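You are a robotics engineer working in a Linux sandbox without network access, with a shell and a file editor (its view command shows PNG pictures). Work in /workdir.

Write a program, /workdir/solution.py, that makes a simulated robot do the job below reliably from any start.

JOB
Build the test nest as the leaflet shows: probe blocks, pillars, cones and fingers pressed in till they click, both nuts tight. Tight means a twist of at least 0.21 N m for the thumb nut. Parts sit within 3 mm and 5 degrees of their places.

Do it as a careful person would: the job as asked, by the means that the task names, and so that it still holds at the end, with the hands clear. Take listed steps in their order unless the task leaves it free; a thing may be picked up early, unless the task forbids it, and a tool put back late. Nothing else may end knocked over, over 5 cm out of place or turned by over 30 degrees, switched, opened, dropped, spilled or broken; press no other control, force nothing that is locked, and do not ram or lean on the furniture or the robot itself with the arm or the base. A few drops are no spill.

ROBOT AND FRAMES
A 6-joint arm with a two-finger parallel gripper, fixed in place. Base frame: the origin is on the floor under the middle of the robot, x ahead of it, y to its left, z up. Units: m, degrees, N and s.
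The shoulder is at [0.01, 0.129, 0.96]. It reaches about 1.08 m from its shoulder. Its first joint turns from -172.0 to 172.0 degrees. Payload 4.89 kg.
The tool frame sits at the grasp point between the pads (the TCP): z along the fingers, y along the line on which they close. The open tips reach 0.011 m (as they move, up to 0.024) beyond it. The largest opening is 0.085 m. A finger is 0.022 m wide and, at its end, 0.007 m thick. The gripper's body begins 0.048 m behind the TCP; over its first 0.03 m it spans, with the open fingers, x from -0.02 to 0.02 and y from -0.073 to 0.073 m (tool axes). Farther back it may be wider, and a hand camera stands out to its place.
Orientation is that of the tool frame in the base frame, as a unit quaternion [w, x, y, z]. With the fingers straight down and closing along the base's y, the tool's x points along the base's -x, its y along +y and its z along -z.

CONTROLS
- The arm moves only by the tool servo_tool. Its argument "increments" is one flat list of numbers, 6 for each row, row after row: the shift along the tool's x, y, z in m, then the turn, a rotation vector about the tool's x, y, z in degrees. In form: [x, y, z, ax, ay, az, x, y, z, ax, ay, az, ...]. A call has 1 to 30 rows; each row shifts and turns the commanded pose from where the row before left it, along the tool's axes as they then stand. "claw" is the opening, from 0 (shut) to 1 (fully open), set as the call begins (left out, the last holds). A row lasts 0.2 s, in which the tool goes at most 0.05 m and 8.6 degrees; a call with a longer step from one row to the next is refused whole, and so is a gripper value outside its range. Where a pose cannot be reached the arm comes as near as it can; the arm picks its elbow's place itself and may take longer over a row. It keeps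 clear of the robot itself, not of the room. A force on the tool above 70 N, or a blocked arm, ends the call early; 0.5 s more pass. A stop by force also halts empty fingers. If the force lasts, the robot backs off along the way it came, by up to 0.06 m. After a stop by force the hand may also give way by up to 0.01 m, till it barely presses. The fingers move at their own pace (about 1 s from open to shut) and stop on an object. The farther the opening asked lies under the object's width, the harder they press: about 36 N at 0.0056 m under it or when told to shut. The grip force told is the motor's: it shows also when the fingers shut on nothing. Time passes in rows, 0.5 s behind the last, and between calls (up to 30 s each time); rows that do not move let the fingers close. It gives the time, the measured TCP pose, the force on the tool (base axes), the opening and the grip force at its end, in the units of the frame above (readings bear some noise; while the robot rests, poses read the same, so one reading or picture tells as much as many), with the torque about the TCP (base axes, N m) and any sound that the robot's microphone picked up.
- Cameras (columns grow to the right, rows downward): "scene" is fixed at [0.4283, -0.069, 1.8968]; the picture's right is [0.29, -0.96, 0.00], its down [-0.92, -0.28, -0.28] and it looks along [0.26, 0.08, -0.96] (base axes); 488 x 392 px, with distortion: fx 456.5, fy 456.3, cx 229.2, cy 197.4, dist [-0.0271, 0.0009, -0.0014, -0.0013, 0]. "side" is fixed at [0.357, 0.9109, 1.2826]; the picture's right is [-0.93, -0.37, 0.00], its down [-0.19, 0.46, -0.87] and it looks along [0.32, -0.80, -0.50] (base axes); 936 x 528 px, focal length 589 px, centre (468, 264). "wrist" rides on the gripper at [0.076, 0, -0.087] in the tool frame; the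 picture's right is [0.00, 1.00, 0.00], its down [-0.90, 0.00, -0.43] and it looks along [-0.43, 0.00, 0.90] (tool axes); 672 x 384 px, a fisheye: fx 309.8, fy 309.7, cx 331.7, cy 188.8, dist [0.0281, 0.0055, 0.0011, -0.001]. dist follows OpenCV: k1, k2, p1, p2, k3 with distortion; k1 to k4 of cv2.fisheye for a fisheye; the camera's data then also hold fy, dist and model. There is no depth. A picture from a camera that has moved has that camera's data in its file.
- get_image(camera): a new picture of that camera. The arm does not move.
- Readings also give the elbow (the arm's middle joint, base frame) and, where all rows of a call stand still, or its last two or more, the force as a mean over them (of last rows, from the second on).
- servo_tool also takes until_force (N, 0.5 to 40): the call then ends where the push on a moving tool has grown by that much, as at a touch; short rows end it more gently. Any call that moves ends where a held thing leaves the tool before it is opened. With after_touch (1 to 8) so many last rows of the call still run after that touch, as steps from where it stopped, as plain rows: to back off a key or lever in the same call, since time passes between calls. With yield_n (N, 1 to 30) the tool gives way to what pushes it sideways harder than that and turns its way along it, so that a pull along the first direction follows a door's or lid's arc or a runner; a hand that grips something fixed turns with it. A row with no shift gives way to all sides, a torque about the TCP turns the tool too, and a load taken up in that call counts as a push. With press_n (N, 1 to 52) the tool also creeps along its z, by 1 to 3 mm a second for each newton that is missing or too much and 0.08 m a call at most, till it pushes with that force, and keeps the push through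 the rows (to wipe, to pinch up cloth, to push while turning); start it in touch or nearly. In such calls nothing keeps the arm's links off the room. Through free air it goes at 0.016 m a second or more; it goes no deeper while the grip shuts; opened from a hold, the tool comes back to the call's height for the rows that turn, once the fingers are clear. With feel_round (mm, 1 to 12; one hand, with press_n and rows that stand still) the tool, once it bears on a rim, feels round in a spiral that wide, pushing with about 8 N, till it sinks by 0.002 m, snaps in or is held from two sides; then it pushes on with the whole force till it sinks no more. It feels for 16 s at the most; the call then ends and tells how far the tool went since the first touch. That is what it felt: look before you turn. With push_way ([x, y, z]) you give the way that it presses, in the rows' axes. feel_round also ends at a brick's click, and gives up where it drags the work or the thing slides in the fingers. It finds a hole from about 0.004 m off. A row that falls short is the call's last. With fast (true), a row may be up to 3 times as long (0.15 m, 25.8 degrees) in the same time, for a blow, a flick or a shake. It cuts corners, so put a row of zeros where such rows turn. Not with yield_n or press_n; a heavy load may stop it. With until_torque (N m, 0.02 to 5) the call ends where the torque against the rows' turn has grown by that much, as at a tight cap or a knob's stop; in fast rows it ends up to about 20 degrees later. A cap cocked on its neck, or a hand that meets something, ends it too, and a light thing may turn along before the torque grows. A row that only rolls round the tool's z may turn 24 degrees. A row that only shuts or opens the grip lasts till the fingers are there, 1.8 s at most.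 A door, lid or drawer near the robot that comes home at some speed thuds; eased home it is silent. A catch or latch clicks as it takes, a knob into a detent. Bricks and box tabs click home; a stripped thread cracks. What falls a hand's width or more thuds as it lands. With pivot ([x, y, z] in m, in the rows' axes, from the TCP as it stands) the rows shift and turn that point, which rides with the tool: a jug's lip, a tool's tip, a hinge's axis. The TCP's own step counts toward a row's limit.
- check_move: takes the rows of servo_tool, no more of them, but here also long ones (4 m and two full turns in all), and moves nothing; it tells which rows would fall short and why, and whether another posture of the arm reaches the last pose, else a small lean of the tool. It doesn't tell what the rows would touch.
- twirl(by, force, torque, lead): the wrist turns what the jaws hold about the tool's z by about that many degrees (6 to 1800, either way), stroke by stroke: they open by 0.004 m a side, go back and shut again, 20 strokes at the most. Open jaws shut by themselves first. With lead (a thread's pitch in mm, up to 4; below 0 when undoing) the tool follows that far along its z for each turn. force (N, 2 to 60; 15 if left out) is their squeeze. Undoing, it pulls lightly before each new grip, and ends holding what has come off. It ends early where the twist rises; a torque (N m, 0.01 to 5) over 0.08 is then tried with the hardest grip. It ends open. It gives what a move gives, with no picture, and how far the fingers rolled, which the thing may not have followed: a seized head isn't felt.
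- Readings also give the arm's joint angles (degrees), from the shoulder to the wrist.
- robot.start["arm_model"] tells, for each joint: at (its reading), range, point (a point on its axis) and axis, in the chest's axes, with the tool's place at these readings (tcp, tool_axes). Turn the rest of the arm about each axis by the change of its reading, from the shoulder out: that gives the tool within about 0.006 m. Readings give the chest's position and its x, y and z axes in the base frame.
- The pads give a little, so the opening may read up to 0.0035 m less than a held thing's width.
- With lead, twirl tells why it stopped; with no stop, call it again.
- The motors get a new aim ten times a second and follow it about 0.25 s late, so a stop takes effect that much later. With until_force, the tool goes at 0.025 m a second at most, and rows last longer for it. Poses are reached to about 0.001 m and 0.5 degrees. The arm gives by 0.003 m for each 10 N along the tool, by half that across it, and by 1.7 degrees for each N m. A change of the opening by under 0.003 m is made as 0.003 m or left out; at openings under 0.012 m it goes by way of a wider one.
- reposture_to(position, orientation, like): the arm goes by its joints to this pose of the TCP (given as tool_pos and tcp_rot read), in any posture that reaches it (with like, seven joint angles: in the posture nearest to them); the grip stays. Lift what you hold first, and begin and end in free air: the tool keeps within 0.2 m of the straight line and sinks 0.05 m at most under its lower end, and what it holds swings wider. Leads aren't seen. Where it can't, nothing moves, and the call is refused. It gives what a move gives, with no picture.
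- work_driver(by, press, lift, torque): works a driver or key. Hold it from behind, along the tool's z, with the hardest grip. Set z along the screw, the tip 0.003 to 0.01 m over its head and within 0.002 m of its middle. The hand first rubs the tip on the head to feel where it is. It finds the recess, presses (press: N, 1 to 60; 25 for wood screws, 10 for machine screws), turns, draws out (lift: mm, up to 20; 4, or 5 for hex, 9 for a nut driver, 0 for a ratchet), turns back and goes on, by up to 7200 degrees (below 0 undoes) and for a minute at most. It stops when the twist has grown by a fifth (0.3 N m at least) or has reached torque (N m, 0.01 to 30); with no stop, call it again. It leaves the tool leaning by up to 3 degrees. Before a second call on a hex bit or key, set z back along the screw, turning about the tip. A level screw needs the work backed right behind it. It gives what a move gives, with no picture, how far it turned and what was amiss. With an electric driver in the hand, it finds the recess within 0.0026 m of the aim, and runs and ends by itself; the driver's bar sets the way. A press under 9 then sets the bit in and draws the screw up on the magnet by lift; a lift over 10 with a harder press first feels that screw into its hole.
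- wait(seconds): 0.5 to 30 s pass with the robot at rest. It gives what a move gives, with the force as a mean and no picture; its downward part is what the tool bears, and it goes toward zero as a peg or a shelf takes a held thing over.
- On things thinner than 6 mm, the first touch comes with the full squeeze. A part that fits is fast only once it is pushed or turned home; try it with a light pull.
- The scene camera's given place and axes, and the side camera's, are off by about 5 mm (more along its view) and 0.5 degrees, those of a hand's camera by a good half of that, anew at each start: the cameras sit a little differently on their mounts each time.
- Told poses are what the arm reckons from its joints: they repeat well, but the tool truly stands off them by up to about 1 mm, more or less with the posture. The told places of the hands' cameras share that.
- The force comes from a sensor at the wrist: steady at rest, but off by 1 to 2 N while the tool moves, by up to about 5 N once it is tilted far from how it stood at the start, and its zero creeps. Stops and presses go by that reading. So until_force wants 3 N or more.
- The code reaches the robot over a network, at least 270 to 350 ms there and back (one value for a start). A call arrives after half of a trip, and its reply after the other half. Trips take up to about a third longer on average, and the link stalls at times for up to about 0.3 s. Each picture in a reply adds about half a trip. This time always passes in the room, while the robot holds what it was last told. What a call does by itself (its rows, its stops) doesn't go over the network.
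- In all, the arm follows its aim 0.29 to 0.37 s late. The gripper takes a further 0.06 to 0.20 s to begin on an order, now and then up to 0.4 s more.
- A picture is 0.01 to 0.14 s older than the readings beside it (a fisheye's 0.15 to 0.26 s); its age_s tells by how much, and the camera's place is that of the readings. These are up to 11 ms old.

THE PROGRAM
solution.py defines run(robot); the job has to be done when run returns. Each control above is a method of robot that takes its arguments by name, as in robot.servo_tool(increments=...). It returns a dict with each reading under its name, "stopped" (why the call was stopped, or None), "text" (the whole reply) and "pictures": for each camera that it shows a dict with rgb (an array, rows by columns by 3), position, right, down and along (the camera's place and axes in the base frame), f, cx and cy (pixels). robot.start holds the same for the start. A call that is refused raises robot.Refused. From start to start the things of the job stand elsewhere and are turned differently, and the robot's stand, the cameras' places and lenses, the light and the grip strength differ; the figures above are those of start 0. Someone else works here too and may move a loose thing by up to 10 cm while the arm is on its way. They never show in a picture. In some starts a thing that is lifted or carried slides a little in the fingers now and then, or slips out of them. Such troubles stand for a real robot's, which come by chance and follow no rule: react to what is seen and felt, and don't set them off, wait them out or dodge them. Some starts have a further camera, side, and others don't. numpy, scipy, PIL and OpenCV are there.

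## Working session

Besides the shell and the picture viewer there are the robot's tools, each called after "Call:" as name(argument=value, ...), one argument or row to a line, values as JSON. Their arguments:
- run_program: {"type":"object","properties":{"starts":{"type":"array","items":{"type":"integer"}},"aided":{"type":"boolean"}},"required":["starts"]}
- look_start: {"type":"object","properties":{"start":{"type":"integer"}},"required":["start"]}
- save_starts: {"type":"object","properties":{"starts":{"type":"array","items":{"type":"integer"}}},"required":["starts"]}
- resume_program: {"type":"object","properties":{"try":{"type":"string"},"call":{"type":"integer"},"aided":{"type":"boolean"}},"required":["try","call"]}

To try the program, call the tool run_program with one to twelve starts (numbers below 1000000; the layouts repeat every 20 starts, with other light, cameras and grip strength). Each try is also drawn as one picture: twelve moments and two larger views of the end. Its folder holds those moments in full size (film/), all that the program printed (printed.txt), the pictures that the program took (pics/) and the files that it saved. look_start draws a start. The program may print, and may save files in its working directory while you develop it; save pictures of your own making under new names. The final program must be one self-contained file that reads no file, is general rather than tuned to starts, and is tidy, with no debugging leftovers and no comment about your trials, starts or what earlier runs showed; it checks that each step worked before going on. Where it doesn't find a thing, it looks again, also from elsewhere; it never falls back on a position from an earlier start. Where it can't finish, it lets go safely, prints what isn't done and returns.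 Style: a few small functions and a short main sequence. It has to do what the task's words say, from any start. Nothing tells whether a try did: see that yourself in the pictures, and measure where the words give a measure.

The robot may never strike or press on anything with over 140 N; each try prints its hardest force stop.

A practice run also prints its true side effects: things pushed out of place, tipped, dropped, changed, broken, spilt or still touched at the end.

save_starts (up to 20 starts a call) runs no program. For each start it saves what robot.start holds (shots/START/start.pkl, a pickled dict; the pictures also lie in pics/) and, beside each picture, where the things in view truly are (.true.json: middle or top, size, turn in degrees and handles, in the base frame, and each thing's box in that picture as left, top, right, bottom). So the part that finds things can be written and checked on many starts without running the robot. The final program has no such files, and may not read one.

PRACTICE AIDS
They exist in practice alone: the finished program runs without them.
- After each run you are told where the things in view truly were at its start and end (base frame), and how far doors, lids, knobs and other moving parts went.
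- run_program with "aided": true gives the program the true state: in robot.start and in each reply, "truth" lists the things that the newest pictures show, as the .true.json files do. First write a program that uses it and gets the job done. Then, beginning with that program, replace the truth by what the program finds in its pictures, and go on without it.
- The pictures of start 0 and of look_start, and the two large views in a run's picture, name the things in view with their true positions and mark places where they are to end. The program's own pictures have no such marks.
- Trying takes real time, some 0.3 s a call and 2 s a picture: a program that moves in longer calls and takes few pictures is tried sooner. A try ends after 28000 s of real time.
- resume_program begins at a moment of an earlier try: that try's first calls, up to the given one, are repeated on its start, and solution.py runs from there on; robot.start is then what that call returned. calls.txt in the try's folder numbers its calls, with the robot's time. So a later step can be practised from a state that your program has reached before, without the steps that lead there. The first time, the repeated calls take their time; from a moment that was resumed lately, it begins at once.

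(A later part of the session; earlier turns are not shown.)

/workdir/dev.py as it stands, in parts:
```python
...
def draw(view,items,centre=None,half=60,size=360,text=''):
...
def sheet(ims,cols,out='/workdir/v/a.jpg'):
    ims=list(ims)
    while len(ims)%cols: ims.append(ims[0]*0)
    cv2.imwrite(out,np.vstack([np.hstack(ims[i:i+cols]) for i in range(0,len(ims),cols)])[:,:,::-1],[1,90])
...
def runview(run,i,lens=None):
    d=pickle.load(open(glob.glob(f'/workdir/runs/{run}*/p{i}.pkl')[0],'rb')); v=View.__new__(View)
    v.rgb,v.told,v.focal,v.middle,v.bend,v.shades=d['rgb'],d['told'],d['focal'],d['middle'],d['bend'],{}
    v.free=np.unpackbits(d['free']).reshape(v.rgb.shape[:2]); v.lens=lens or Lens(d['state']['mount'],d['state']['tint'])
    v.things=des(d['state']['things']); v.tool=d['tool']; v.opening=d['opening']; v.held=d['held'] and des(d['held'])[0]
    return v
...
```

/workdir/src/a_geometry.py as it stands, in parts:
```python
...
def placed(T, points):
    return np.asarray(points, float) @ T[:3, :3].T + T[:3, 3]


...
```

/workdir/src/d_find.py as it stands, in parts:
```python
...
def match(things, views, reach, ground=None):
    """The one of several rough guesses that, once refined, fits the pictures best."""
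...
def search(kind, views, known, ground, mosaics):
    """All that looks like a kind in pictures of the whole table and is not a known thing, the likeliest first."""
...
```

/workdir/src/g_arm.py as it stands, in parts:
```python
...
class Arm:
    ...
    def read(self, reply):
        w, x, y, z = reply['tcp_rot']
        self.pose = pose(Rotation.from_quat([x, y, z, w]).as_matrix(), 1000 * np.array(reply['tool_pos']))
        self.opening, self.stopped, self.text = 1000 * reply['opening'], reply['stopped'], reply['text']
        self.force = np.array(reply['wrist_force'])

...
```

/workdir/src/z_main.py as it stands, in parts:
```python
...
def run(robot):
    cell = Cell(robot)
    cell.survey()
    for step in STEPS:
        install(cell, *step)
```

Call:
run_program(
  starts=[21,22,25,34,36,37],
)

```text
start 21: the program ran to its end; ended at 252 s after 99 calls; force stops 0; side effects: nest red is still touched; picture: runs/011_start21/film.png
truly, at the start (base frame, m): nest base middle [0.645, 0.11, 0.8], turned 92.0 degrees; carrier plate middle [0.542, -0.202, 0.771], turned -73.0 degrees; reference board middle [0.715, -0.105, 0.764], turned -90.0 degrees; spacer sleeve middle [0.819, -0.232, 0.76], turned -13.0 degrees; spacer sleeve middle [0.769, 0.048, 0.76], turned -58.0 degrees; press bar middle [0.495, 0.125, 0.762], turned -94.0 degrees; red probe block middle [0.532, 0.602, 0.75], turned 168.0 degrees; blue probe block middle [0.447, 0.332, 0.749], turned 15.0 degrees; yellow probe block middle [0.727, 0.577, 0.752], turned -120.0 degrees; support pillar middle [0.809, 0.428, 0.747], turned 37.0 degrees; support pillar middle [0.529, 0.286, 0.747], turned -11.0 degrees; support pillar middle [0.455, 0.294, 0.747], turned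 80.0 degrees; support pillar middle [0.459, 0.392, 0.747], turned 43.0 degrees; guide cone middle [0.454, 0.488, 0.746], turned -154.0 degrees; guide cone middle [0.474, 0.568, 0.746], turned -38.0 degrees; guide cone middle [0.791, 0.571, 0.746], turned -89.0 degrees
truly, at the end (base frame, m): nest base middle [0.645, 0.11, 0.8], turned 92.0 degrees; carrier plate middle [0.542, -0.202, 0.771], turned -73.0 degrees; reference board middle [0.715, -0.105, 0.764], turned -90.0 degrees; spacer sleeve middle [0.819, -0.232, 0.76], turned -13.0 degrees; spacer sleeve middle [0.769, 0.048, 0.76], turned -58.0 degrees; press bar middle [0.495, 0.125, 0.762], turned -94.0 degrees; red probe block middle [0.628, 0.067, 0.803], turned 92.0 degrees; blue probe block middle [0.447, 0.332, 0.749], turned 15.0 degrees; yellow probe block middle [0.727, 0.577, 0.752], turned -120.0 degrees; support pillar middle [0.809, 0.428, 0.747], turned 37.0 degrees; support pillar middle [0.529, 0.286, 0.747], turned -11.0 degrees; support pillar middle [0.455, 0.294, 0.747], turned 80.0 degrees; support pillar middle [0.459, 0.392, 0.747], turned 43.0 degrees; guide cone middle [0.454, 0.488, 0.746], turned -154.0 degrees; guide cone middle [0.474, 0.568, 0.746], turned -38.0 degrees; guide cone middle [0.791, 0.571, 0.746], turned -89.0 degrees
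step 0 Setback('the red block did not click')

start 22: the program ran to its end; ended at 241 s after 97 calls; force stops 0; side effects: nest red is still touched; picture: runs/011_start22/film.png
truly, at the start (base frame, m): nest base middle [0.779, -0.034, 0.8], turned -176.0 degrees; carrier plate middle [0.632, -0.325, 0.771], turned 95.0 degrees; reference board middle [0.842, -0.265, 0.764], turned 88.0 degrees; spacer sleeve middle [0.72, -0.485, 0.76], turned 144.0 degrees; spacer sleeve middle [0.889, -0.437, 0.76], turned 92.0 degrees; press bar middle [0.56, -0.007, 0.746], turned 90.0 degrees; red probe block middle [0.709, 0.391, 0.75], turned -90.0 degrees; blue probe block middle [0.735, 0.104, 0.749], turned -94.0 degrees; yellow probe block middle [0.649, 0.431, 0.752], turned 136.0 degrees; support pillar middle [0.786, 0.402, 0.747], turned -4.0 degrees; support pillar middle [0.873, 0.12, 0.747], turned -56.0 degrees; support pillar middle [0.62, 0.14, 0.747], turned -2.0 degrees; support pillar middle [0.863, 0.345, 0.747], turned -54.0 degrees; guide cone middle [0.619, 0.38, 0.746], turned -2.0 degrees; guide cone middle [0.855, 0.256, 0.746], turned -14.0 degrees; guide cone middle [0.667, 0.117, 0.746], turned 83.0 degrees
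truly, at the end (base frame, m): nest base middle [0.779, -0.034, 0.8], turned -176.0 degrees; carrier plate middle [0.632, -0.325, 0.771], turned 95.0 degrees; reference board middle [0.842, -0.265, 0.764], turned 88.0 degrees; spacer sleeve middle [0.72, -0.485, 0.76], turned 144.0 degrees; spacer sleeve middle [0.889, -0.437, 0.76], turned 92.0 degrees; press bar middle [0.56, -0.007, 0.746], turned 90.0 degrees; red probe block middle [0.822, -0.049, 0.802], turned -176.0 degrees; blue probe block middle [0.735, 0.104, 0.749], turned -94.0 degrees; yellow probe block middle [0.649, 0.431, 0.752], turned 136.0 degrees; support pillar middle [0.786, 0.402, 0.747], turned -4.0 degrees; support pillar middle [0.873, 0.12, 0.747], turned -56.0 degrees; support pillar middle [0.62, 0.14, 0.747], turned -2.0 degrees; support pillar middle [0.863, 0.345, 0.747], turned -54.0 degrees; guide cone middle [0.619, 0.38, 0.746], turned -2.0 degrees; guide cone middle [0.855, 0.256, 0.746], turned -14.0 degrees; guide cone middle [0.667, 0.117, 0.746], turned 83.0 degrees
step 0 Setback('the red block did not click')

start 25: the program ran to its end; ended at 199 s after 80 calls; force stops 0; side effects: nest red is still touched; picture: runs/011_start25/film.png
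truly, at the start (base frame, m): nest base middle [0.717, 0.026, 0.8], turned -86.0 degrees; carrier plate middle [0.574, -0.29, 0.771], turned -78.0 degrees; reference board middle [0.757, -0.186, 0.764], turned -10.0 degrees; spacer sleeve middle [0.85, -0.295, 0.76], turned -93.0 degrees; spacer sleeve middle [0.907, -0.355, 0.76], turned 152.0 degrees; press bar middle [0.539, 0.039, 0.755], turned -90.0 degrees; red probe block middle [0.685, 0.385, 0.767], turned -90.0 degrees; blue probe block middle [0.563, 0.502, 0.749], turned -145.0 degrees; yellow probe block middle [0.85, 0.416, 0.752], turned 131.0 degrees; support pillar middle [0.54, 0.188, 0.747], turned -104.0 degrees; support pillar middle [0.507, 0.291, 0.747], turned 75.0 degrees; support pillar middle [0.501, 0.215, 0.747], turned -7.0 degrees; support pillar middle [0.858, 0.222, 0.747], turned -40.0 degrees; guide cone middle [0.841, 0.185, 0.746], turned -56.0 degrees; guide cone middle [0.799, 0.182, 0.746], turned 58.0 degrees; guide cone middle [0.851, 0.357, 0.746], turned -76.0 degrees
truly, at the end (base frame, m): nest base middle [0.717, 0.026, 0.8], turned -86.0 degrees; carrier plate middle [0.574, -0.29, 0.771], turned -78.0 degrees; reference board middle [0.757, -0.186, 0.764], turned -10.0 degrees; spacer sleeve middle [0.85, -0.295, 0.76], turned -93.0 degrees; spacer sleeve middle [0.907, -0.355, 0.76], turned 152.0 degrees; press bar middle [0.539, 0.039, 0.755], turned -90.0 degrees; red probe block middle [0.732, 0.069, 0.803], turned -86.0 degrees; blue probe block middle [0.563, 0.502, 0.749], turned -145.0 degrees; yellow probe block middle [0.85, 0.416, 0.752], turned 131.0 degrees; support pillar middle [0.54, 0.188, 0.747], turned -104.0 degrees; support pillar middle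 [0.507, 0.291, 0.747], turned 75.0 degrees; support pillar middle [0.501, 0.215, 0.747], turned -7.0 degrees; support pillar middle [0.858, 0.222, 0.747], turned -40.0 degrees; guide cone middle [0.841, 0.185, 0.746], turned -56.0 degrees; guide cone middle [0.799, 0.182, 0.746], turned 58.0 degrees; guide cone middle [0.851, 0.357, 0.746], turned -76.0 degrees
step 0 Setback('the red block did not click')

start 34: the program ran to its end; ended at 257 s after 112 calls; force stops 0; side effects: nest red is still touched; picture: runs/011_start34/film.png
truly, at the start (base frame, m): nest base middle [0.778, 0.047, 0.8], turned 89.0 degrees; carrier plate middle [0.629, -0.224, 0.771], turned -86.0 degrees; reference board middle [0.792, -0.199, 0.763], turned 178.0 degrees; spacer sleeve middle [0.66, -0.369, 0.76], turned 31.0 degrees; spacer sleeve middle [0.923, -0.274, 0.76], turned 93.0 degrees; press bar middle [0.636, 0.053, 0.762], turned -99.0 degrees; red probe block middle [0.55, 0.218, 0.75], turned 61.0 degrees; blue probe block middle [0.541, 0.134, 0.749], turned -36.0 degrees; yellow probe block middle [0.735, 0.29, 0.767], turned -90.0 degrees; support pillar middle [0.564, 0.47, 0.747], turned 27.0 degrees; support pillar middle [0.648, 0.535, 0.747], turned 135.0 degrees; support pillar middle [0.762, 0.226, 0.747], turned -79.0 degrees; support pillar middle [0.891, 0.179, 0.747], turned -63.0 degrees; guide cone middle [0.548, 0.37, 0.746], turned -64.0 degrees; guide cone middle [0.621, 0.189, 0.746], turned 179.0 degrees; guide cone middle [0.68, 0.201, 0.746], turned 70.0 degrees
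truly, at the end (base frame, m): nest base middle [0.778, 0.047, 0.8], turned 89.0 degrees; carrier plate middle [0.629, -0.224, 0.771], turned -86.0 degrees; reference board middle [0.792, -0.199, 0.763], turned 178.0 degrees; spacer sleeve middle [0.66, -0.369, 0.76], turned 31.0 degrees; spacer sleeve middle [0.923, -0.274, 0.76], turned 93.0 degrees; press bar middle [0.636, 0.053, 0.762], turned -99.0 degrees; red probe block middle [0.769, 0.455, 0.804], turned -29.0 degrees; blue probe block middle [0.541, 0.134, 0.749], turned -36.0 degrees; yellow probe block middle [0.733, 0.288, 0.767], turned -89.0 degrees; support pillar middle [0.558, 0.478, 0.747], turned 113.0 degrees; support pillar middle [0.648, 0.535, 0.747], turned 135.0 degrees; support pillar middle [0.762, 0.226, 0.747], turned -79.0 degrees; support pillar middle [0.891, 0.179, 0.747], turned -63.0 degrees; guide cone middle [0.548, 0.37, 0.746], turned -64.0 degrees; guide cone middle [0.621, 0.189, 0.746], turned 179.0 degrees; guide cone middle [0.68, 0.201, 0.746], turned 70.0 degrees
step 0 Setback('gave up')

start 36: the program ran to its end; ended at 376 s after 168 calls; force stops 0; side effects: nest blue is still touched; picture: runs/011_start36/film.png
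truly, at the start (base frame, m): nest base middle [0.67, 0.119, 0.8], turned -96.0 degrees; carrier plate middle [0.508, -0.167, 0.771], turned -93.0 degrees; reference board middle [0.708, -0.091, 0.764], turned -85.0 degrees; spacer sleeve middle [0.863, -0.187, 0.76], turned -75.0 degrees; spacer sleeve middle [0.885, -0.137, 0.76], turned -148.0 degrees; press bar middle [0.5, 0.13, 0.762], turned -90.0 degrees; red probe block middle [0.602, 0.581, 0.75], turned -8.0 degrees; blue probe block middle [0.494, 0.566, 0.749], turned -108.0 degrees; yellow probe block middle [0.77, 0.297, 0.752], turned 11.0 degrees; support pillar middle [0.789, 0.492, 0.747], turned -96.0 degrees; support pillar middle [0.555, 0.578, 0.747], turned 43.0 degrees; support pillar middle [0.442, 0.121, 0.747], turned 122.0 degrees; support pillar middle [0.43, 0.366, 0.747], turned -84.0 degrees; guide cone middle [0.552, 0.199, 0.746], turned -161.0 degrees; guide cone middle [0.548, 0.24, 0.746], turned -30.0 degrees; guide cone middle [0.811, 0.497, 0.746], turned 42.0 degrees
truly, at the end (base frame, m): nest base middle [0.67, 0.119, 0.8], turned -96.0 degrees; carrier plate middle [0.508, -0.167, 0.771], turned -93.0 degrees; reference board middle [0.708, -0.091, 0.764], turned -85.0 degrees; spacer sleeve middle [0.863, -0.187, 0.76], turned -75.0 degrees; spacer sleeve middle [0.885, -0.137, 0.76], turned -148.0 degrees; press bar middle [0.5, 0.13, 0.762], turned -90.0 degrees; red probe block middle [0.692, 0.157, 0.773], turned 84.0 degrees; blue probe block middle [0.644, 0.121, 0.803], turned 84.0 degrees; yellow probe block middle [0.688, 0.082, 0.773], turned 84.0 degrees; support pillar middle [0.789, 0.492, 0.747], turned -96.0 degrees; support pillar middle [0.555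, 0.578, 0.747], turned 43.0 degrees; support pillar middle [0.442, 0.121, 0.747], turned 122.0 degrees; support pillar middle [0.43, 0.366, 0.747], turned -84.0 degrees; guide cone middle [0.552, 0.199, 0.746], turned -161.0 degrees; guide cone middle [0.548, 0.24, 0.746], turned -30.0 degrees; guide cone middle [0.811, 0.497, 0.746], turned 42.0 degrees
step 2 Setback('the blue block did not click')

start 37: the program ran to its end; ended at 387 s after 176 calls; force stops 0; side effects: none; picture: runs/011_start37/film.png
truly, at the start (base frame, m): nest base middle [0.778, 0.006, 0.8], turned -92.0 degrees; carrier plate middle [0.65, -0.26, 0.771], turned -88.0 degrees; reference board middle [0.868, -0.208, 0.764], turned -66.0 degrees; spacer sleeve middle [0.779, -0.366, 0.76], turned -88.0 degrees; spacer sleeve middle [0.991, -0.29, 0.76], turned -48.0 degrees; press bar middle [0.646, 0.006, 0.762], turned -83.0 degrees; red probe block middle [0.925, 0.153, 0.75], turned 170.0 degrees; blue probe block middle [0.677, 0.488, 0.749], turned 110.0 degrees; yellow probe block middle [0.915, 0.019, 0.752], turned -127.0 degrees; support pillar middle [0.745, 0.179, 0.747], turned -118.0 degrees; support pillar middle [0.587, 0.17, 0.747], turned -94.0 degrees; support pillar middle [0.901, 0.229, 0.747], turned -139.0 degrees; support pillar middle [0.655, 0.189, 0.747], turned 176.0 degrees; guide cone middle [0.685, 0.158, 0.746], turned 50.0 degrees; guide cone middle [0.966, 0.341, 0.746], turned -121.0 degrees; guide cone middle [0.584, 0.005, 0.746], turned -43.0 degrees
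truly, at the end (base frame, m): nest base middle [0.778, 0.006, 0.8], turned -92.0 degrees; carrier plate middle [0.65, -0.26, 0.771], turned -88.0 degrees; reference board middle [0.868, -0.208, 0.764], turned -66.0 degrees; spacer sleeve middle [0.779, -0.366, 0.76], turned -88.0 degrees; spacer sleeve middle [0.991, -0.29, 0.76], turned -48.0 degrees; press bar middle [0.646, 0.006, 0.762], turned -83.0 degrees; red probe block middle [0.798, 0.045, 0.773], turned -92.0 degrees; blue probe block middle [0.721, 0.276, 0.765], turned -68.0 degrees; yellow probe block middle [0.799, -0.029, 0.773], turned 88.0 degrees; support pillar middle [0.745, 0.179, 0.747], turned -118.0 degrees; support pillar middle [0.587, 0.17, 0.747], turned -94.0 degrees; support pillar middle [0.901, 0.229, 0.747], turned -139.0 degrees; support pillar middle [0.655, 0.189, 0.747], turned 176.0 degrees; guide cone middle [0.685, 0.158, 0.746], turned 50.0 degrees; guide cone middle [0.966, 0.341, 0.746], turned -121.0 degrees; guide cone middle [0.584, 0.005, 0.746], turned -43.0 degrees
step 2 Setback('the arm was stopped on its way: stopped in row 14: the held thing left the tool; the commanded pose is now the measured one')
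```

```bash
cd /workdir; cat > lg.py <<'EOF'
"""lg.py RUN [from_step [to_step]] [-q (no calls) | -v (all calls)]"""
import sys,re,glob
a=[x for x in sys.argv[1:] if x[0]!='-']; q='-q' in sys.argv; v='-v' in sys.argv
lo=int(a[1]) if len(a)>1 else -1; hi=int(a[2]) if len(a)>2 else 99
for f in sorted(glob.glob(f'/workdir/runs/{a[0]}*/out.txt')):
    print('==',f.split('/')[-2]); st=-1
    for l in open(f):
        l=l.rstrip()
        if l.startswith('STEP'): st=int(l.split()[1])
        if not lo<=st<=hi and not l.startswith('END'): continue
        if l.startswith(('  File','    ~','    ^','Traceback')): continue
        if re.match(r'   [.-] c\d',l):
            if q: continue
            if not v and not re.search(r"until|press|stopped|heard|'claw': 0.0|by",l): continue
            if not v and "'claw': 0.0" in l and ' o0.0' in l and 'stopped' not in l: continue
        l=re.sub(r'mean force: \[.*?\]','',l); l=re.sub(r'; the commanded pose (is now the measured one|now lies on the row.*?got)','',l)
        l=l.replace('the force on the tool changed by as much as was asked','TOUCH').replace('stopped in row','r').replace('np.float64','').replace("'",'').replace('it sank and bears again, or is held from two sides','SANK')
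        if not v: l=re.sub(r' M\[.*?\]','',l)
        print(re.sub(r' +',' ',l)[:260])
EOF
python lg.py 011_start21 0; python lg.py 011_start36 0;  python lg.py 011_start37 2
```

```text
== 011_start21
STEP 0 red block c54 t106 real199 cpu37
 inspect p28 red block [529. 604.4 747.1] tilt79 yaw168 sc0.87 -> red block [530.9 602.2 749.5] tilt90 yaw168 sc0.79
 move red block set_down goal [-75. 30. 0.] up1.0 w32 worth0.86 short0.0 spread5 pick tilt50 cam0.8 slant40 at [515.6 605.6 763.2]
 - c64 t159 n11 {until_force: 5} p[515.8 605.5 763. ] F[-1.1, -0.1, 3.6] o38.8
 - c65 t161 n1 {claw: 0.0} p[515.5 605.6 763.6] F[-2.3, 1.2, 3.9] o31.9 
 aim p29 held [ 0.3 0. 0.5 -0.1 2.4 0.1] sc0.67 host [0. 0. 0. 0. 0. 0.] sc0.90 T [633.3 500.1 781.3]
 - c71 t176 n6 {until_force: 4} p[633.6 500.6 782.9] F[-1.4, 0.0, 1.6] o31.9 r 6: TOUCH r 6: TOUCH
 inspect p31 red block [633.3 485.3 765.5] tilt0 yaw-0 sc1.00 -> red block [632.2 486.1 765.4] tilt0 yaw-0 sc0.91
 move red block press_in goal [-40. 18. 0.] up1.0 w32 worth1.00 short0.0 spread5 pick tilt0 cam0.0 slant0 at [632.2 486.6 780.3]
 - c82 t199 n11 {until_force: 5} p[632.5 486.7 780.2] F[-0.4, 0.1, 0.7] o38.8
 - c83 t201 n1 {claw: 0.0} p[633.2 486.7 780.9] F[2.0, 0.4, 0.7] o31.9 
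 aim p32 held [-1.6 -0. 0.7 0. -5.7 -0. ] sc0.68 host [-0. -0. 0. -0. -0. -0.] sc0.78 T [627.2 70.1 787.8]
 - c88 t220 n2 {press_n: 25, feel_round: 4} p[627.9 66.7 792.8] F[-0.4, 0.3, 2.1] o31.9 r 2: SANK | the tool went since the first touch: [-0.0001, -0.0031, -0.0037] | r 2: SANK
 aim p33 held [-0.1 -0. 0.1 -0. -0.8 0. ] sc0.72 host [-0. -0. 0. -0. -0. -0.] sc0.78 T [627.2 70. 787.9]
 - c93 t235 n2 {press_n: 25, feel_round: 4} p[627.6 66.5 792.8] F[0.9, 0.7, 1.2] o31.9 r 2: SANK | the tool went since the first touch: [0.0009, -0.0028, -0.0037] | r 2: SANK
 aim p34 held [ 0. -0. 0.2 -0. -0.5 0. ] sc0.74 host [-0. -0. 0. -0. -0. -0.] sc0.78 T [627.2 69.7 788.1]
 - c98 t251 n2 {press_n: 25, feel_round: 4} p[627.5 66.7 793.3] F[-0.3, 0.4, 2.5] o31.9 r 2: SANK | the tool went since the first touch: [-0.0001, -0.0026, -0.0033] | r 2: SANK
the red block did not click
 _run(_Robot(robot))
 install(cell, *step)
 return _install(cell, kind, *a)
 if move.finish(cell, move):
 ~~~~~~~~~~~^^^^^^^^^^^^
 raise Setback(fthe {move.thing.kind.name} did not click)
<run_path>.Setback: the red block did not click
END step 0 t252 real324 cpu41 Setback(the red block did not click)
== 011_start36
STEP 0 red block c54 t93 real144 cpu30
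 inspect p28 red block [598.2 583.2 747.3] tilt99 yaw-7 sc1.04 -> red block [600. 582.3 749.3] tilt90 yaw-8 sc0.78
 move red block set_down goal [-75. 30. -0.] up1.0 w32 worth0.84 short0.9 spread5 pick tilt40 cam0.6 slant50 at [612.2 580.6 764.5]
 - c63 t135 n11 {until_force: 5} p[612.2 580.9 764.6] F[-0.9, -0.3, 0.7] o38.7
 - c64 t136 n1 {claw: 0.0} p[612.6 581.2 765.1] F[0.3, 1.0, 2.7] o32.1 
 aim p29 held [-1.5 -0. -0.3 -0. 0.3 0. ] sc0.74 host [ 0. 0. 0. 0. -0. 0.] sc0.95 T [633.5 502.3 776.7]
 - c69 t146 n5 {until_force: 4} p[633.1 502.9 788.1] F[-0.9, 3.6, -0.3] o32.1 r 3: TOUCH r 3: TOUCH
 - c70 t151 n2 {press_n: 10, feel_round: 4} p[634.9 501.1 779.2] F[-1.6, 3.4, -0.8] o32.1 r 2: SANK | the tool went since the first touch: [0.0018, -0.0018, -0.0087] | r 2: SANK
 inspect p31 red block [633.5 485.8 765.5] tilt0 yaw0 sc1.00 -> red block [633.9 486.2 765.5] tilt0 yaw0 sc0.93
 move red block press_in goal [-40. 18. 0.] up1.0 w32 worth1.00 short0.0 spread5 pick tilt0 cam0.0 slant0 at [633.9 486.7 780.4]
 - c81 t172 n10 {until_force: 5} p[633.9 486.8 780. ] F[-0.2, 0.0, 0.4] o38.7
 - c82 t174 n1 {claw: 0.0} p[634. 486.8 780.2] F[-0.1, 0.1, 0.9] o32.1 
 aim p32 held [-1.2 0. 0.2 0. -2.2 -0. ] sc0.62 host [0. 0. 0. 0. 0. 0.] sc0.88 T [689.9 159. 786.4]
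 - c87 t186 n2 {press_n: 25, feel_round: 4} p[691.4 157.4 786.3] F[0.8, 0.9, 1.2] o32.1 r 2: SANK | the tool went since the first touch: [0.0015, -0.0014, -0.0099] | heard: snap | r 2: SANK
STEP 1 yellow block c89 t190 real227 cpu33
 inspect p34 yellow block [767.9 298.4 750.6] tilt90 yaw-79 sc1.11 -> yellow block [768.2 298.2 751.4] tilt90 yaw-79 sc0.80
 move yellow block set_down goal [70. 30. 0.] up1.0 w32 worth0.57 short3.3 spread3 pick tilt30 cam-0.5 slant60 at [769.7 290.7 776.7]
 - c99 t213 n10 {until_force: 5} p[769.7 290.6 776.3] F[0.6, -1.9, -1.4] o38.7
 - c100 t215 n1 {claw: 0.0} p[769.7 290.6 776.5] F[0.7, -1.8, -0.9] o32.1 
 aim p35 held [-1.8 -0.2 0.3 0.1 4.6 -0.1] sc0.86 host [ 0. 0. 0. 0. -0. 0.] sc0.95 T [610. 340.5 776.1]
 - c105 t226 n4 {until_force: 4} p[611.4 341. 779. ] F[3.1, 1.8, -2.6] o32.1
 inspect p37 yellow block [633.6 340.8 765.5] tilt0 yaw90 sc1.00 -> yellow block [632.8 341.7 765.3] tilt0 yaw91 sc0.94
 move yellow block press_in goal [34. 22. 0.] up1.0 w24 worth1.00 short0.0 spread5 pick tilt0 cam0.0 slant0 at [632.8 342.2 780.8]
 - c116 t247 n11 {until_force: 5} p[632.4 342.2 780.2] F[0.2, -0.1, 0.5] o30.9
 - c117 t249 n1 {claw: 0.0} p[633.7 342. 780.8] F[2.5, -0.2, 0.9] o24.0 
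 aim p38 held [-1.1 0. 0.6 0. 2.2 -0. ] sc0.60 host [0. 0. 0. 0. 0. 0.] sc0.88 T [686.5 82.3 787.5]
 - c122 t260 n2 {press_n: 25, feel_round: 4} p[688.2 83.4 786.7] F[1.3, 0.1, 0.6] o24.0 r 2: SANK | the tool went since the first touch: [0.0005, 0.0007, -0.0084] | heard: snap | r 2: SANK
STEP 2 blue block c124 t263 real290 cpu37
 inspect p40 blue block [492. 566.7 747.9] tilt84 yaw164 sc0.81 -> blue block [492.1 567.7 748.8] tilt90 yaw162 sc0.91
 move blue block set_down goal [-5. 30. 0.] up1.0 w46 worth0.86 short0.0 spread5 pick tilt40 cam-0.6 slant50 at [480.2 571.4 763.7]
 - c133 t285 n10 {until_force: 5} p[479.6 571.4 763.1] F[-0.2, 1.6, -0.7] o52.8
 - c134 t287 n1 {claw: 0.0} p[480. 571. 763.7] F[-0.2, 2.4, 1.4] o45.9 
 aim p41 held [-1.5 0. -0.8 0. 2.4 -0.1] sc0.88 host [ 0. 0. 0. 0. -0. 0.] sc0.95 T [620.7 415.8 779.1]
 - c140 t300 n6 {until_force: 4} p[621.5 415.7 781.8] F[0.3, 1.7, -1.8] o45.9 r 6: TOUCH r 6: TOUCH
 inspect p43 blue block [633.5 415.8 765.5] tilt0 yaw90 sc1.00 -> blue block [634. 416.2 765.6] tilt0 yaw91 sc0.95
 move blue block press_in goal [ 0. -28. 0.] up1.0 w46 worth1.00 short0.0 spread5 pick tilt0 cam0.0 slant0 at [634. 416.2 778.9]
 - c151 t324 n11 {until_force: 5} p[633.9 415.9 778.5] F[0.0, 0.2, 0.4] o53.1
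 - c152 t326 n1 {claw: 0.0} p[633.9 415.9 778.7] F[-0.2, 0.1, 0.6] o45.9 
 aim p44 held [-1.3 0. 0.8 -0.1 -6.1 0.1] sc0.62 host [0. 0. 0. 0. 0. 0.] sc0.88 T [640.6 122.4 785.4]
 - c157 t345 n2 {press_n: 25, feel_round: 4} p[643.4 121.6 790.8] F[0.4, 0.4, 1.5] o45.9 r 2: SANK | the tool went since the first touch: [0.0023, -0.0011, -0.0036] | r 2: SANK
 aim p45 held [-0.4 0. -0.1 -0. -0.7 0.1] sc0.65 host [0. 0. 0. 0. 0. 0.] sc0.88 T [640.5 122.4 785.3]
 - c162 t360 n2 {press_n: 25, feel_round: 4} p[643.6 121.3 790.7] F[-0.1, 0.3, 1.0] o45.9 r 2: SANK | the tool went since the first touch: [0.0026, -0.0011, -0.0035] | r 2: SANK
 aim p46 held [-0.1 0. -0.1 -0. -0.1 0. ] sc0.68 host [0. 0. 0. 0. 0. 0.] sc0.88 T [640.4 122.5 785.2]
 - c167 t375 n2 {press_n: 25, feel_round: 4} p[643.2 121.9 790.5] F[-1.2, 0.1, 2.2] o45.9 r 2: SANK | the tool went since the first touch: [0.0024, -0.0007, -0.0037] | r 2: SANK
the blue block did not click
 _run(_Robot(robot))
 install(cell, *step)
 return _install(cell, kind, *a)
 if move.finish(cell, move):
 ~~~~~~~~~~~^^^^^^^^^^^^
 raise Setback(fthe {move.thing.kind.name} did not click)
<run_path>.Setback: the blue block did not click
END step 2 t376 real419 cpu40 Setback(the blue block did not click)
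== 011_start37
STEP 2 blue block c147 t324 real382 cpu47
 inspect p44 blue block [677.2 488.5 746.8] tilt101 yaw21 sc0.91 -> blue block [678. 489.1 746.9] tilt85 yaw20 sc0.77
 move blue block set_down goal [ 9.1 -64.7 9. ] up0.0 w46 worth1.00 short0.0 spread5 pick tilt0 cam-0.0 slant5 at [678. 489.2 760.6]
 - c156 t346 n10 {until_force: 5} p[677.9 489.2 761.7] F[0.1, -1.1, 2.2] o53.3
 - c157 t349 n1 {claw: 0.0} p[677.9 490.2 762.9] F[-2.0, 1.2, 4.7] o46.1 
 aim p45 held [-0.2 -0. 0.7 -0. -2.1 0. ] sc0.73 host [ 0. 0. 0. 0. 0. -0.] sc0.77 T [685.3 313. 780.6]
 - c162 t358 n2 {until_force: 4} p[685.5 312.9 780.2] F[0.9, 0.0, 2.0] o46.1
 inspect p47 blue block [686.4 311. 764. ] tilt90 yaw120 sc1.00 -> blue block [688.4 309. 764. ] tilt90 yaw119 sc0.93
 move blue block set_down goal [-5. 30. 0.] up1.0 w46 worth0.86 short0.0 spread5 pick tilt40 cam-0.6 slant50 at [682.4 319.9 778.8]
 - c173 t380 n10 {until_force: 5} p[682.7 320.3 779.8] F[-0.1, -1.1, 3.1] o53.6
 - c174 t382 n1 {claw: 0.0} p[682.9 320.6 780.9] F[-1.1, 0.7, 5.4] o46.1 
 - c176 t387 n30 p[726.6 322.6 814.8] F[0.0, -0.3, 1.3] o11.5 r 14: the held thing left the tool r 14: the held thing left the tool
the arm was stopped on its way: r 14: the held thing left the tool
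 _run(_Robot(robot))
 install(cell, *step)
 return _install(cell, kind, *a)
 if move.finish(cell, move):
 ~~~~~~~~~~~^^^^^^^^^^^^
 T = aim(cell, move)
 T = _aim(cell, move, *a); F = shift(z=tip(cell.arm.opening) - 5)
 cell.go(raised(host.pose @ move.goal @ inv(held.pose), move.rise), ground)
 arm.travel([B for A, B in zip([arm.pose] + poses, poses) if not np.allclose(A, B)] + [goal])
 raise Setback(fthe arm was stopped on its way: {self.stopped})
<run_path>.Setback: the arm was stopped on its way: r 14: the held thing left the tool
END step 2 t387 real455 cpu51 Setback(the arm was stopped on its way: r 14: the held thing left the tool)
```

```bash
cd /workdir; cat > shw.py <<'EOF'
"""in-hand pictures: predicted pose"""
exec(open('/workdir/dev.py').read())
ims=[];half=80;size=340;cols=4
for a in sys.argv[1:]:
    if a[0]=='h': half=int(a[1:]); continue
    if a[0]=='s': size=int(a[1:]); continue
    if a[0]=='c': cols=int(a[1:]); continue
    if '_' in a: run=a; continue
    v=runview(run,int(a)); T=v.tool@v.held.pose
    ims.append(draw(v,[([('white',s) for s in v.held.kind.solids[2:]]+v.held.marks,T)],placed(v.tool,(0,0,22)),half,size,run[-4:]+' '+a))
sheet(ims,min(cols,len(ims)))
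EOF
python shw.py 011_start21 29 32 011_start36 29 32 35 38 41 44; python lg.py 011_start34 0 | grep -v "^ *\(_run\|install\|return\|raise\)"
```

```text
== 011_start34
STEP 0 red block c54 t102 real177 cpu37
 inspect p28 red block [549.2 217.2 748. ] tilt88 yaw59 sc0.98 -> red block [550.1 216.2 749.9] tilt90 yaw58 sc0.83
 move red block set_down goal [-75. 30. 0.] up1.0 w32 worth0.86 short0.0 spread5 pick tilt50 cam0.8 slant40 at [558.3 229.5 763.6]
 - c64 t148 n11 {until_force: 5} p[558.5 230.3 763.7] F[-1.0, -0.2, 2.7] o38.9
 - c65 t149 n1 {claw: 0.0} p[558.5 230.4 763.8] F[-1.0, -0.2, 3.2] o31.8 
 aim p29 held [ 0.5 -0. 1.1 0.1 5.5 -0.1] sc0.59 host [ 0. 0. 0. 0. -0. -0.] sc0.76 T [734.9 449.8 782. ]
 - c69 t158 n1 p[734.5 448.7 798.9] F[-1.9, 2.2, 2.0] o31.8 out of reach, approached as far as the arm can: row 1 (row 1: joint 3 at its end (1 is at the shoulder); short by 0.003 m and 2.0 degrees)
 - c70 t160 n6 {until_force: 4} p[732.5 448.2 794.2] F[-1.2, 2.4, 3.2] o31.8 r 4: TOUCH r 4: TOUCH
 - c71 t178 n2 {press_n: 10, feel_round: 4} p[732.4 447. 793.8] F[0.1, 0.9, 10.8] o31.8 | out of reach, approached as far as the arm can: row 2 (row 2: joint 3 at its end (1 is at the shoulder); short by 0.0 m and 0.0 degrees) | the tool went since the first t
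 inspect p31 red block [734.9 434.2 765.5] tilt0 yaw0 sc1.00 -> red block [720.8 481.8 753.4] tilt111 yaw95 sc0.79
 move red block set_down goal [ 9.1 -64.8 10. ] up0.0 w32 worth0.96 short0.0 spread5 pick tilt6 cam-0.0 slant21 at [722.1 487. 768.4]
 - c82 t203 n11 {until_force: 5} p[722.2 487.1 767.5] F[0.9, -0.2, 0.4] o38.9
 - c83 t205 n1 {claw: 0.0} p[722.1 487.1 767.7] F[0.9, -0.2, 0.5] o31.8 
 aim p32 held [-1.1 0. -1.1 -0. 0.2 0. ] sc0.38 host [ 0. 0. 0. 0. -0. -0.] sc0.76 T [635.5 358.2 778.9]
 - c88 t212 n2 {until_force: 4} p[635.5 358.2 782.2] F[0.0, -1.4, 0.0] o31.8 r 2: TOUCH r 2: TOUCH
 inspect p34 red block [634.9 359.2 765. ] tilt90 yaw120 sc1.00 -> red block [640.3 349.8 764.7] tilt90 yaw120 sc0.92
 move red block set_down goal [-75. 30. 0.] up1.0 w32 worth0.86 short0.0 spread5 pick tilt50 cam0.8 slant40 at [632.5 363.4 778.4]
 - c99 t231 n10 {until_force: 5} p[631.4 363.5 779.1] F[-1.5, 4.2, 2.7] o38.9
 - c100 t232 n1 {claw: 0.0} p[631.7 363.5 779.6] F[-1.0, 4.3, 3.8] o31.8 
 aim p35 held [-0.9 -0. -0.2 -0. 3.1 0. ] sc0.55 host [ 0. 0. 0. 0. -0. -0.] sc0.76 T [735. 450.3 780.3]
 - c105 t245 n6 {until_force: 4} p[734.8 449.5 781.6] F[-0.5, 3.0, 2.2] o31.8 r 6: TOUCH r 6: TOUCH
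 - c107 t248 n2 p[734.2 448.9 803.9] F[-0.6, 1.9, 1.3] o38.9 out of reach, approached as far as the arm can: row 2 (row 2: joint 3 at its end (1 is at the shoulder); short by 0.023 m and 0.0 degrees)
 - c108 t249 n1 {claw: 0.0} p[734.3 449. 804.1] F[-0.5, 2.0, 1.7] o24.1 
 inspect p37 red block [734.9 434.2 765.5] tilt0 yaw0 sc1.00 -> None
no red block can be taken
no red block can be taken
no red block can be taken
<run_path>.Setback: gave up
END step 0 t257 real317 cpu45 Setback(gave up)
```

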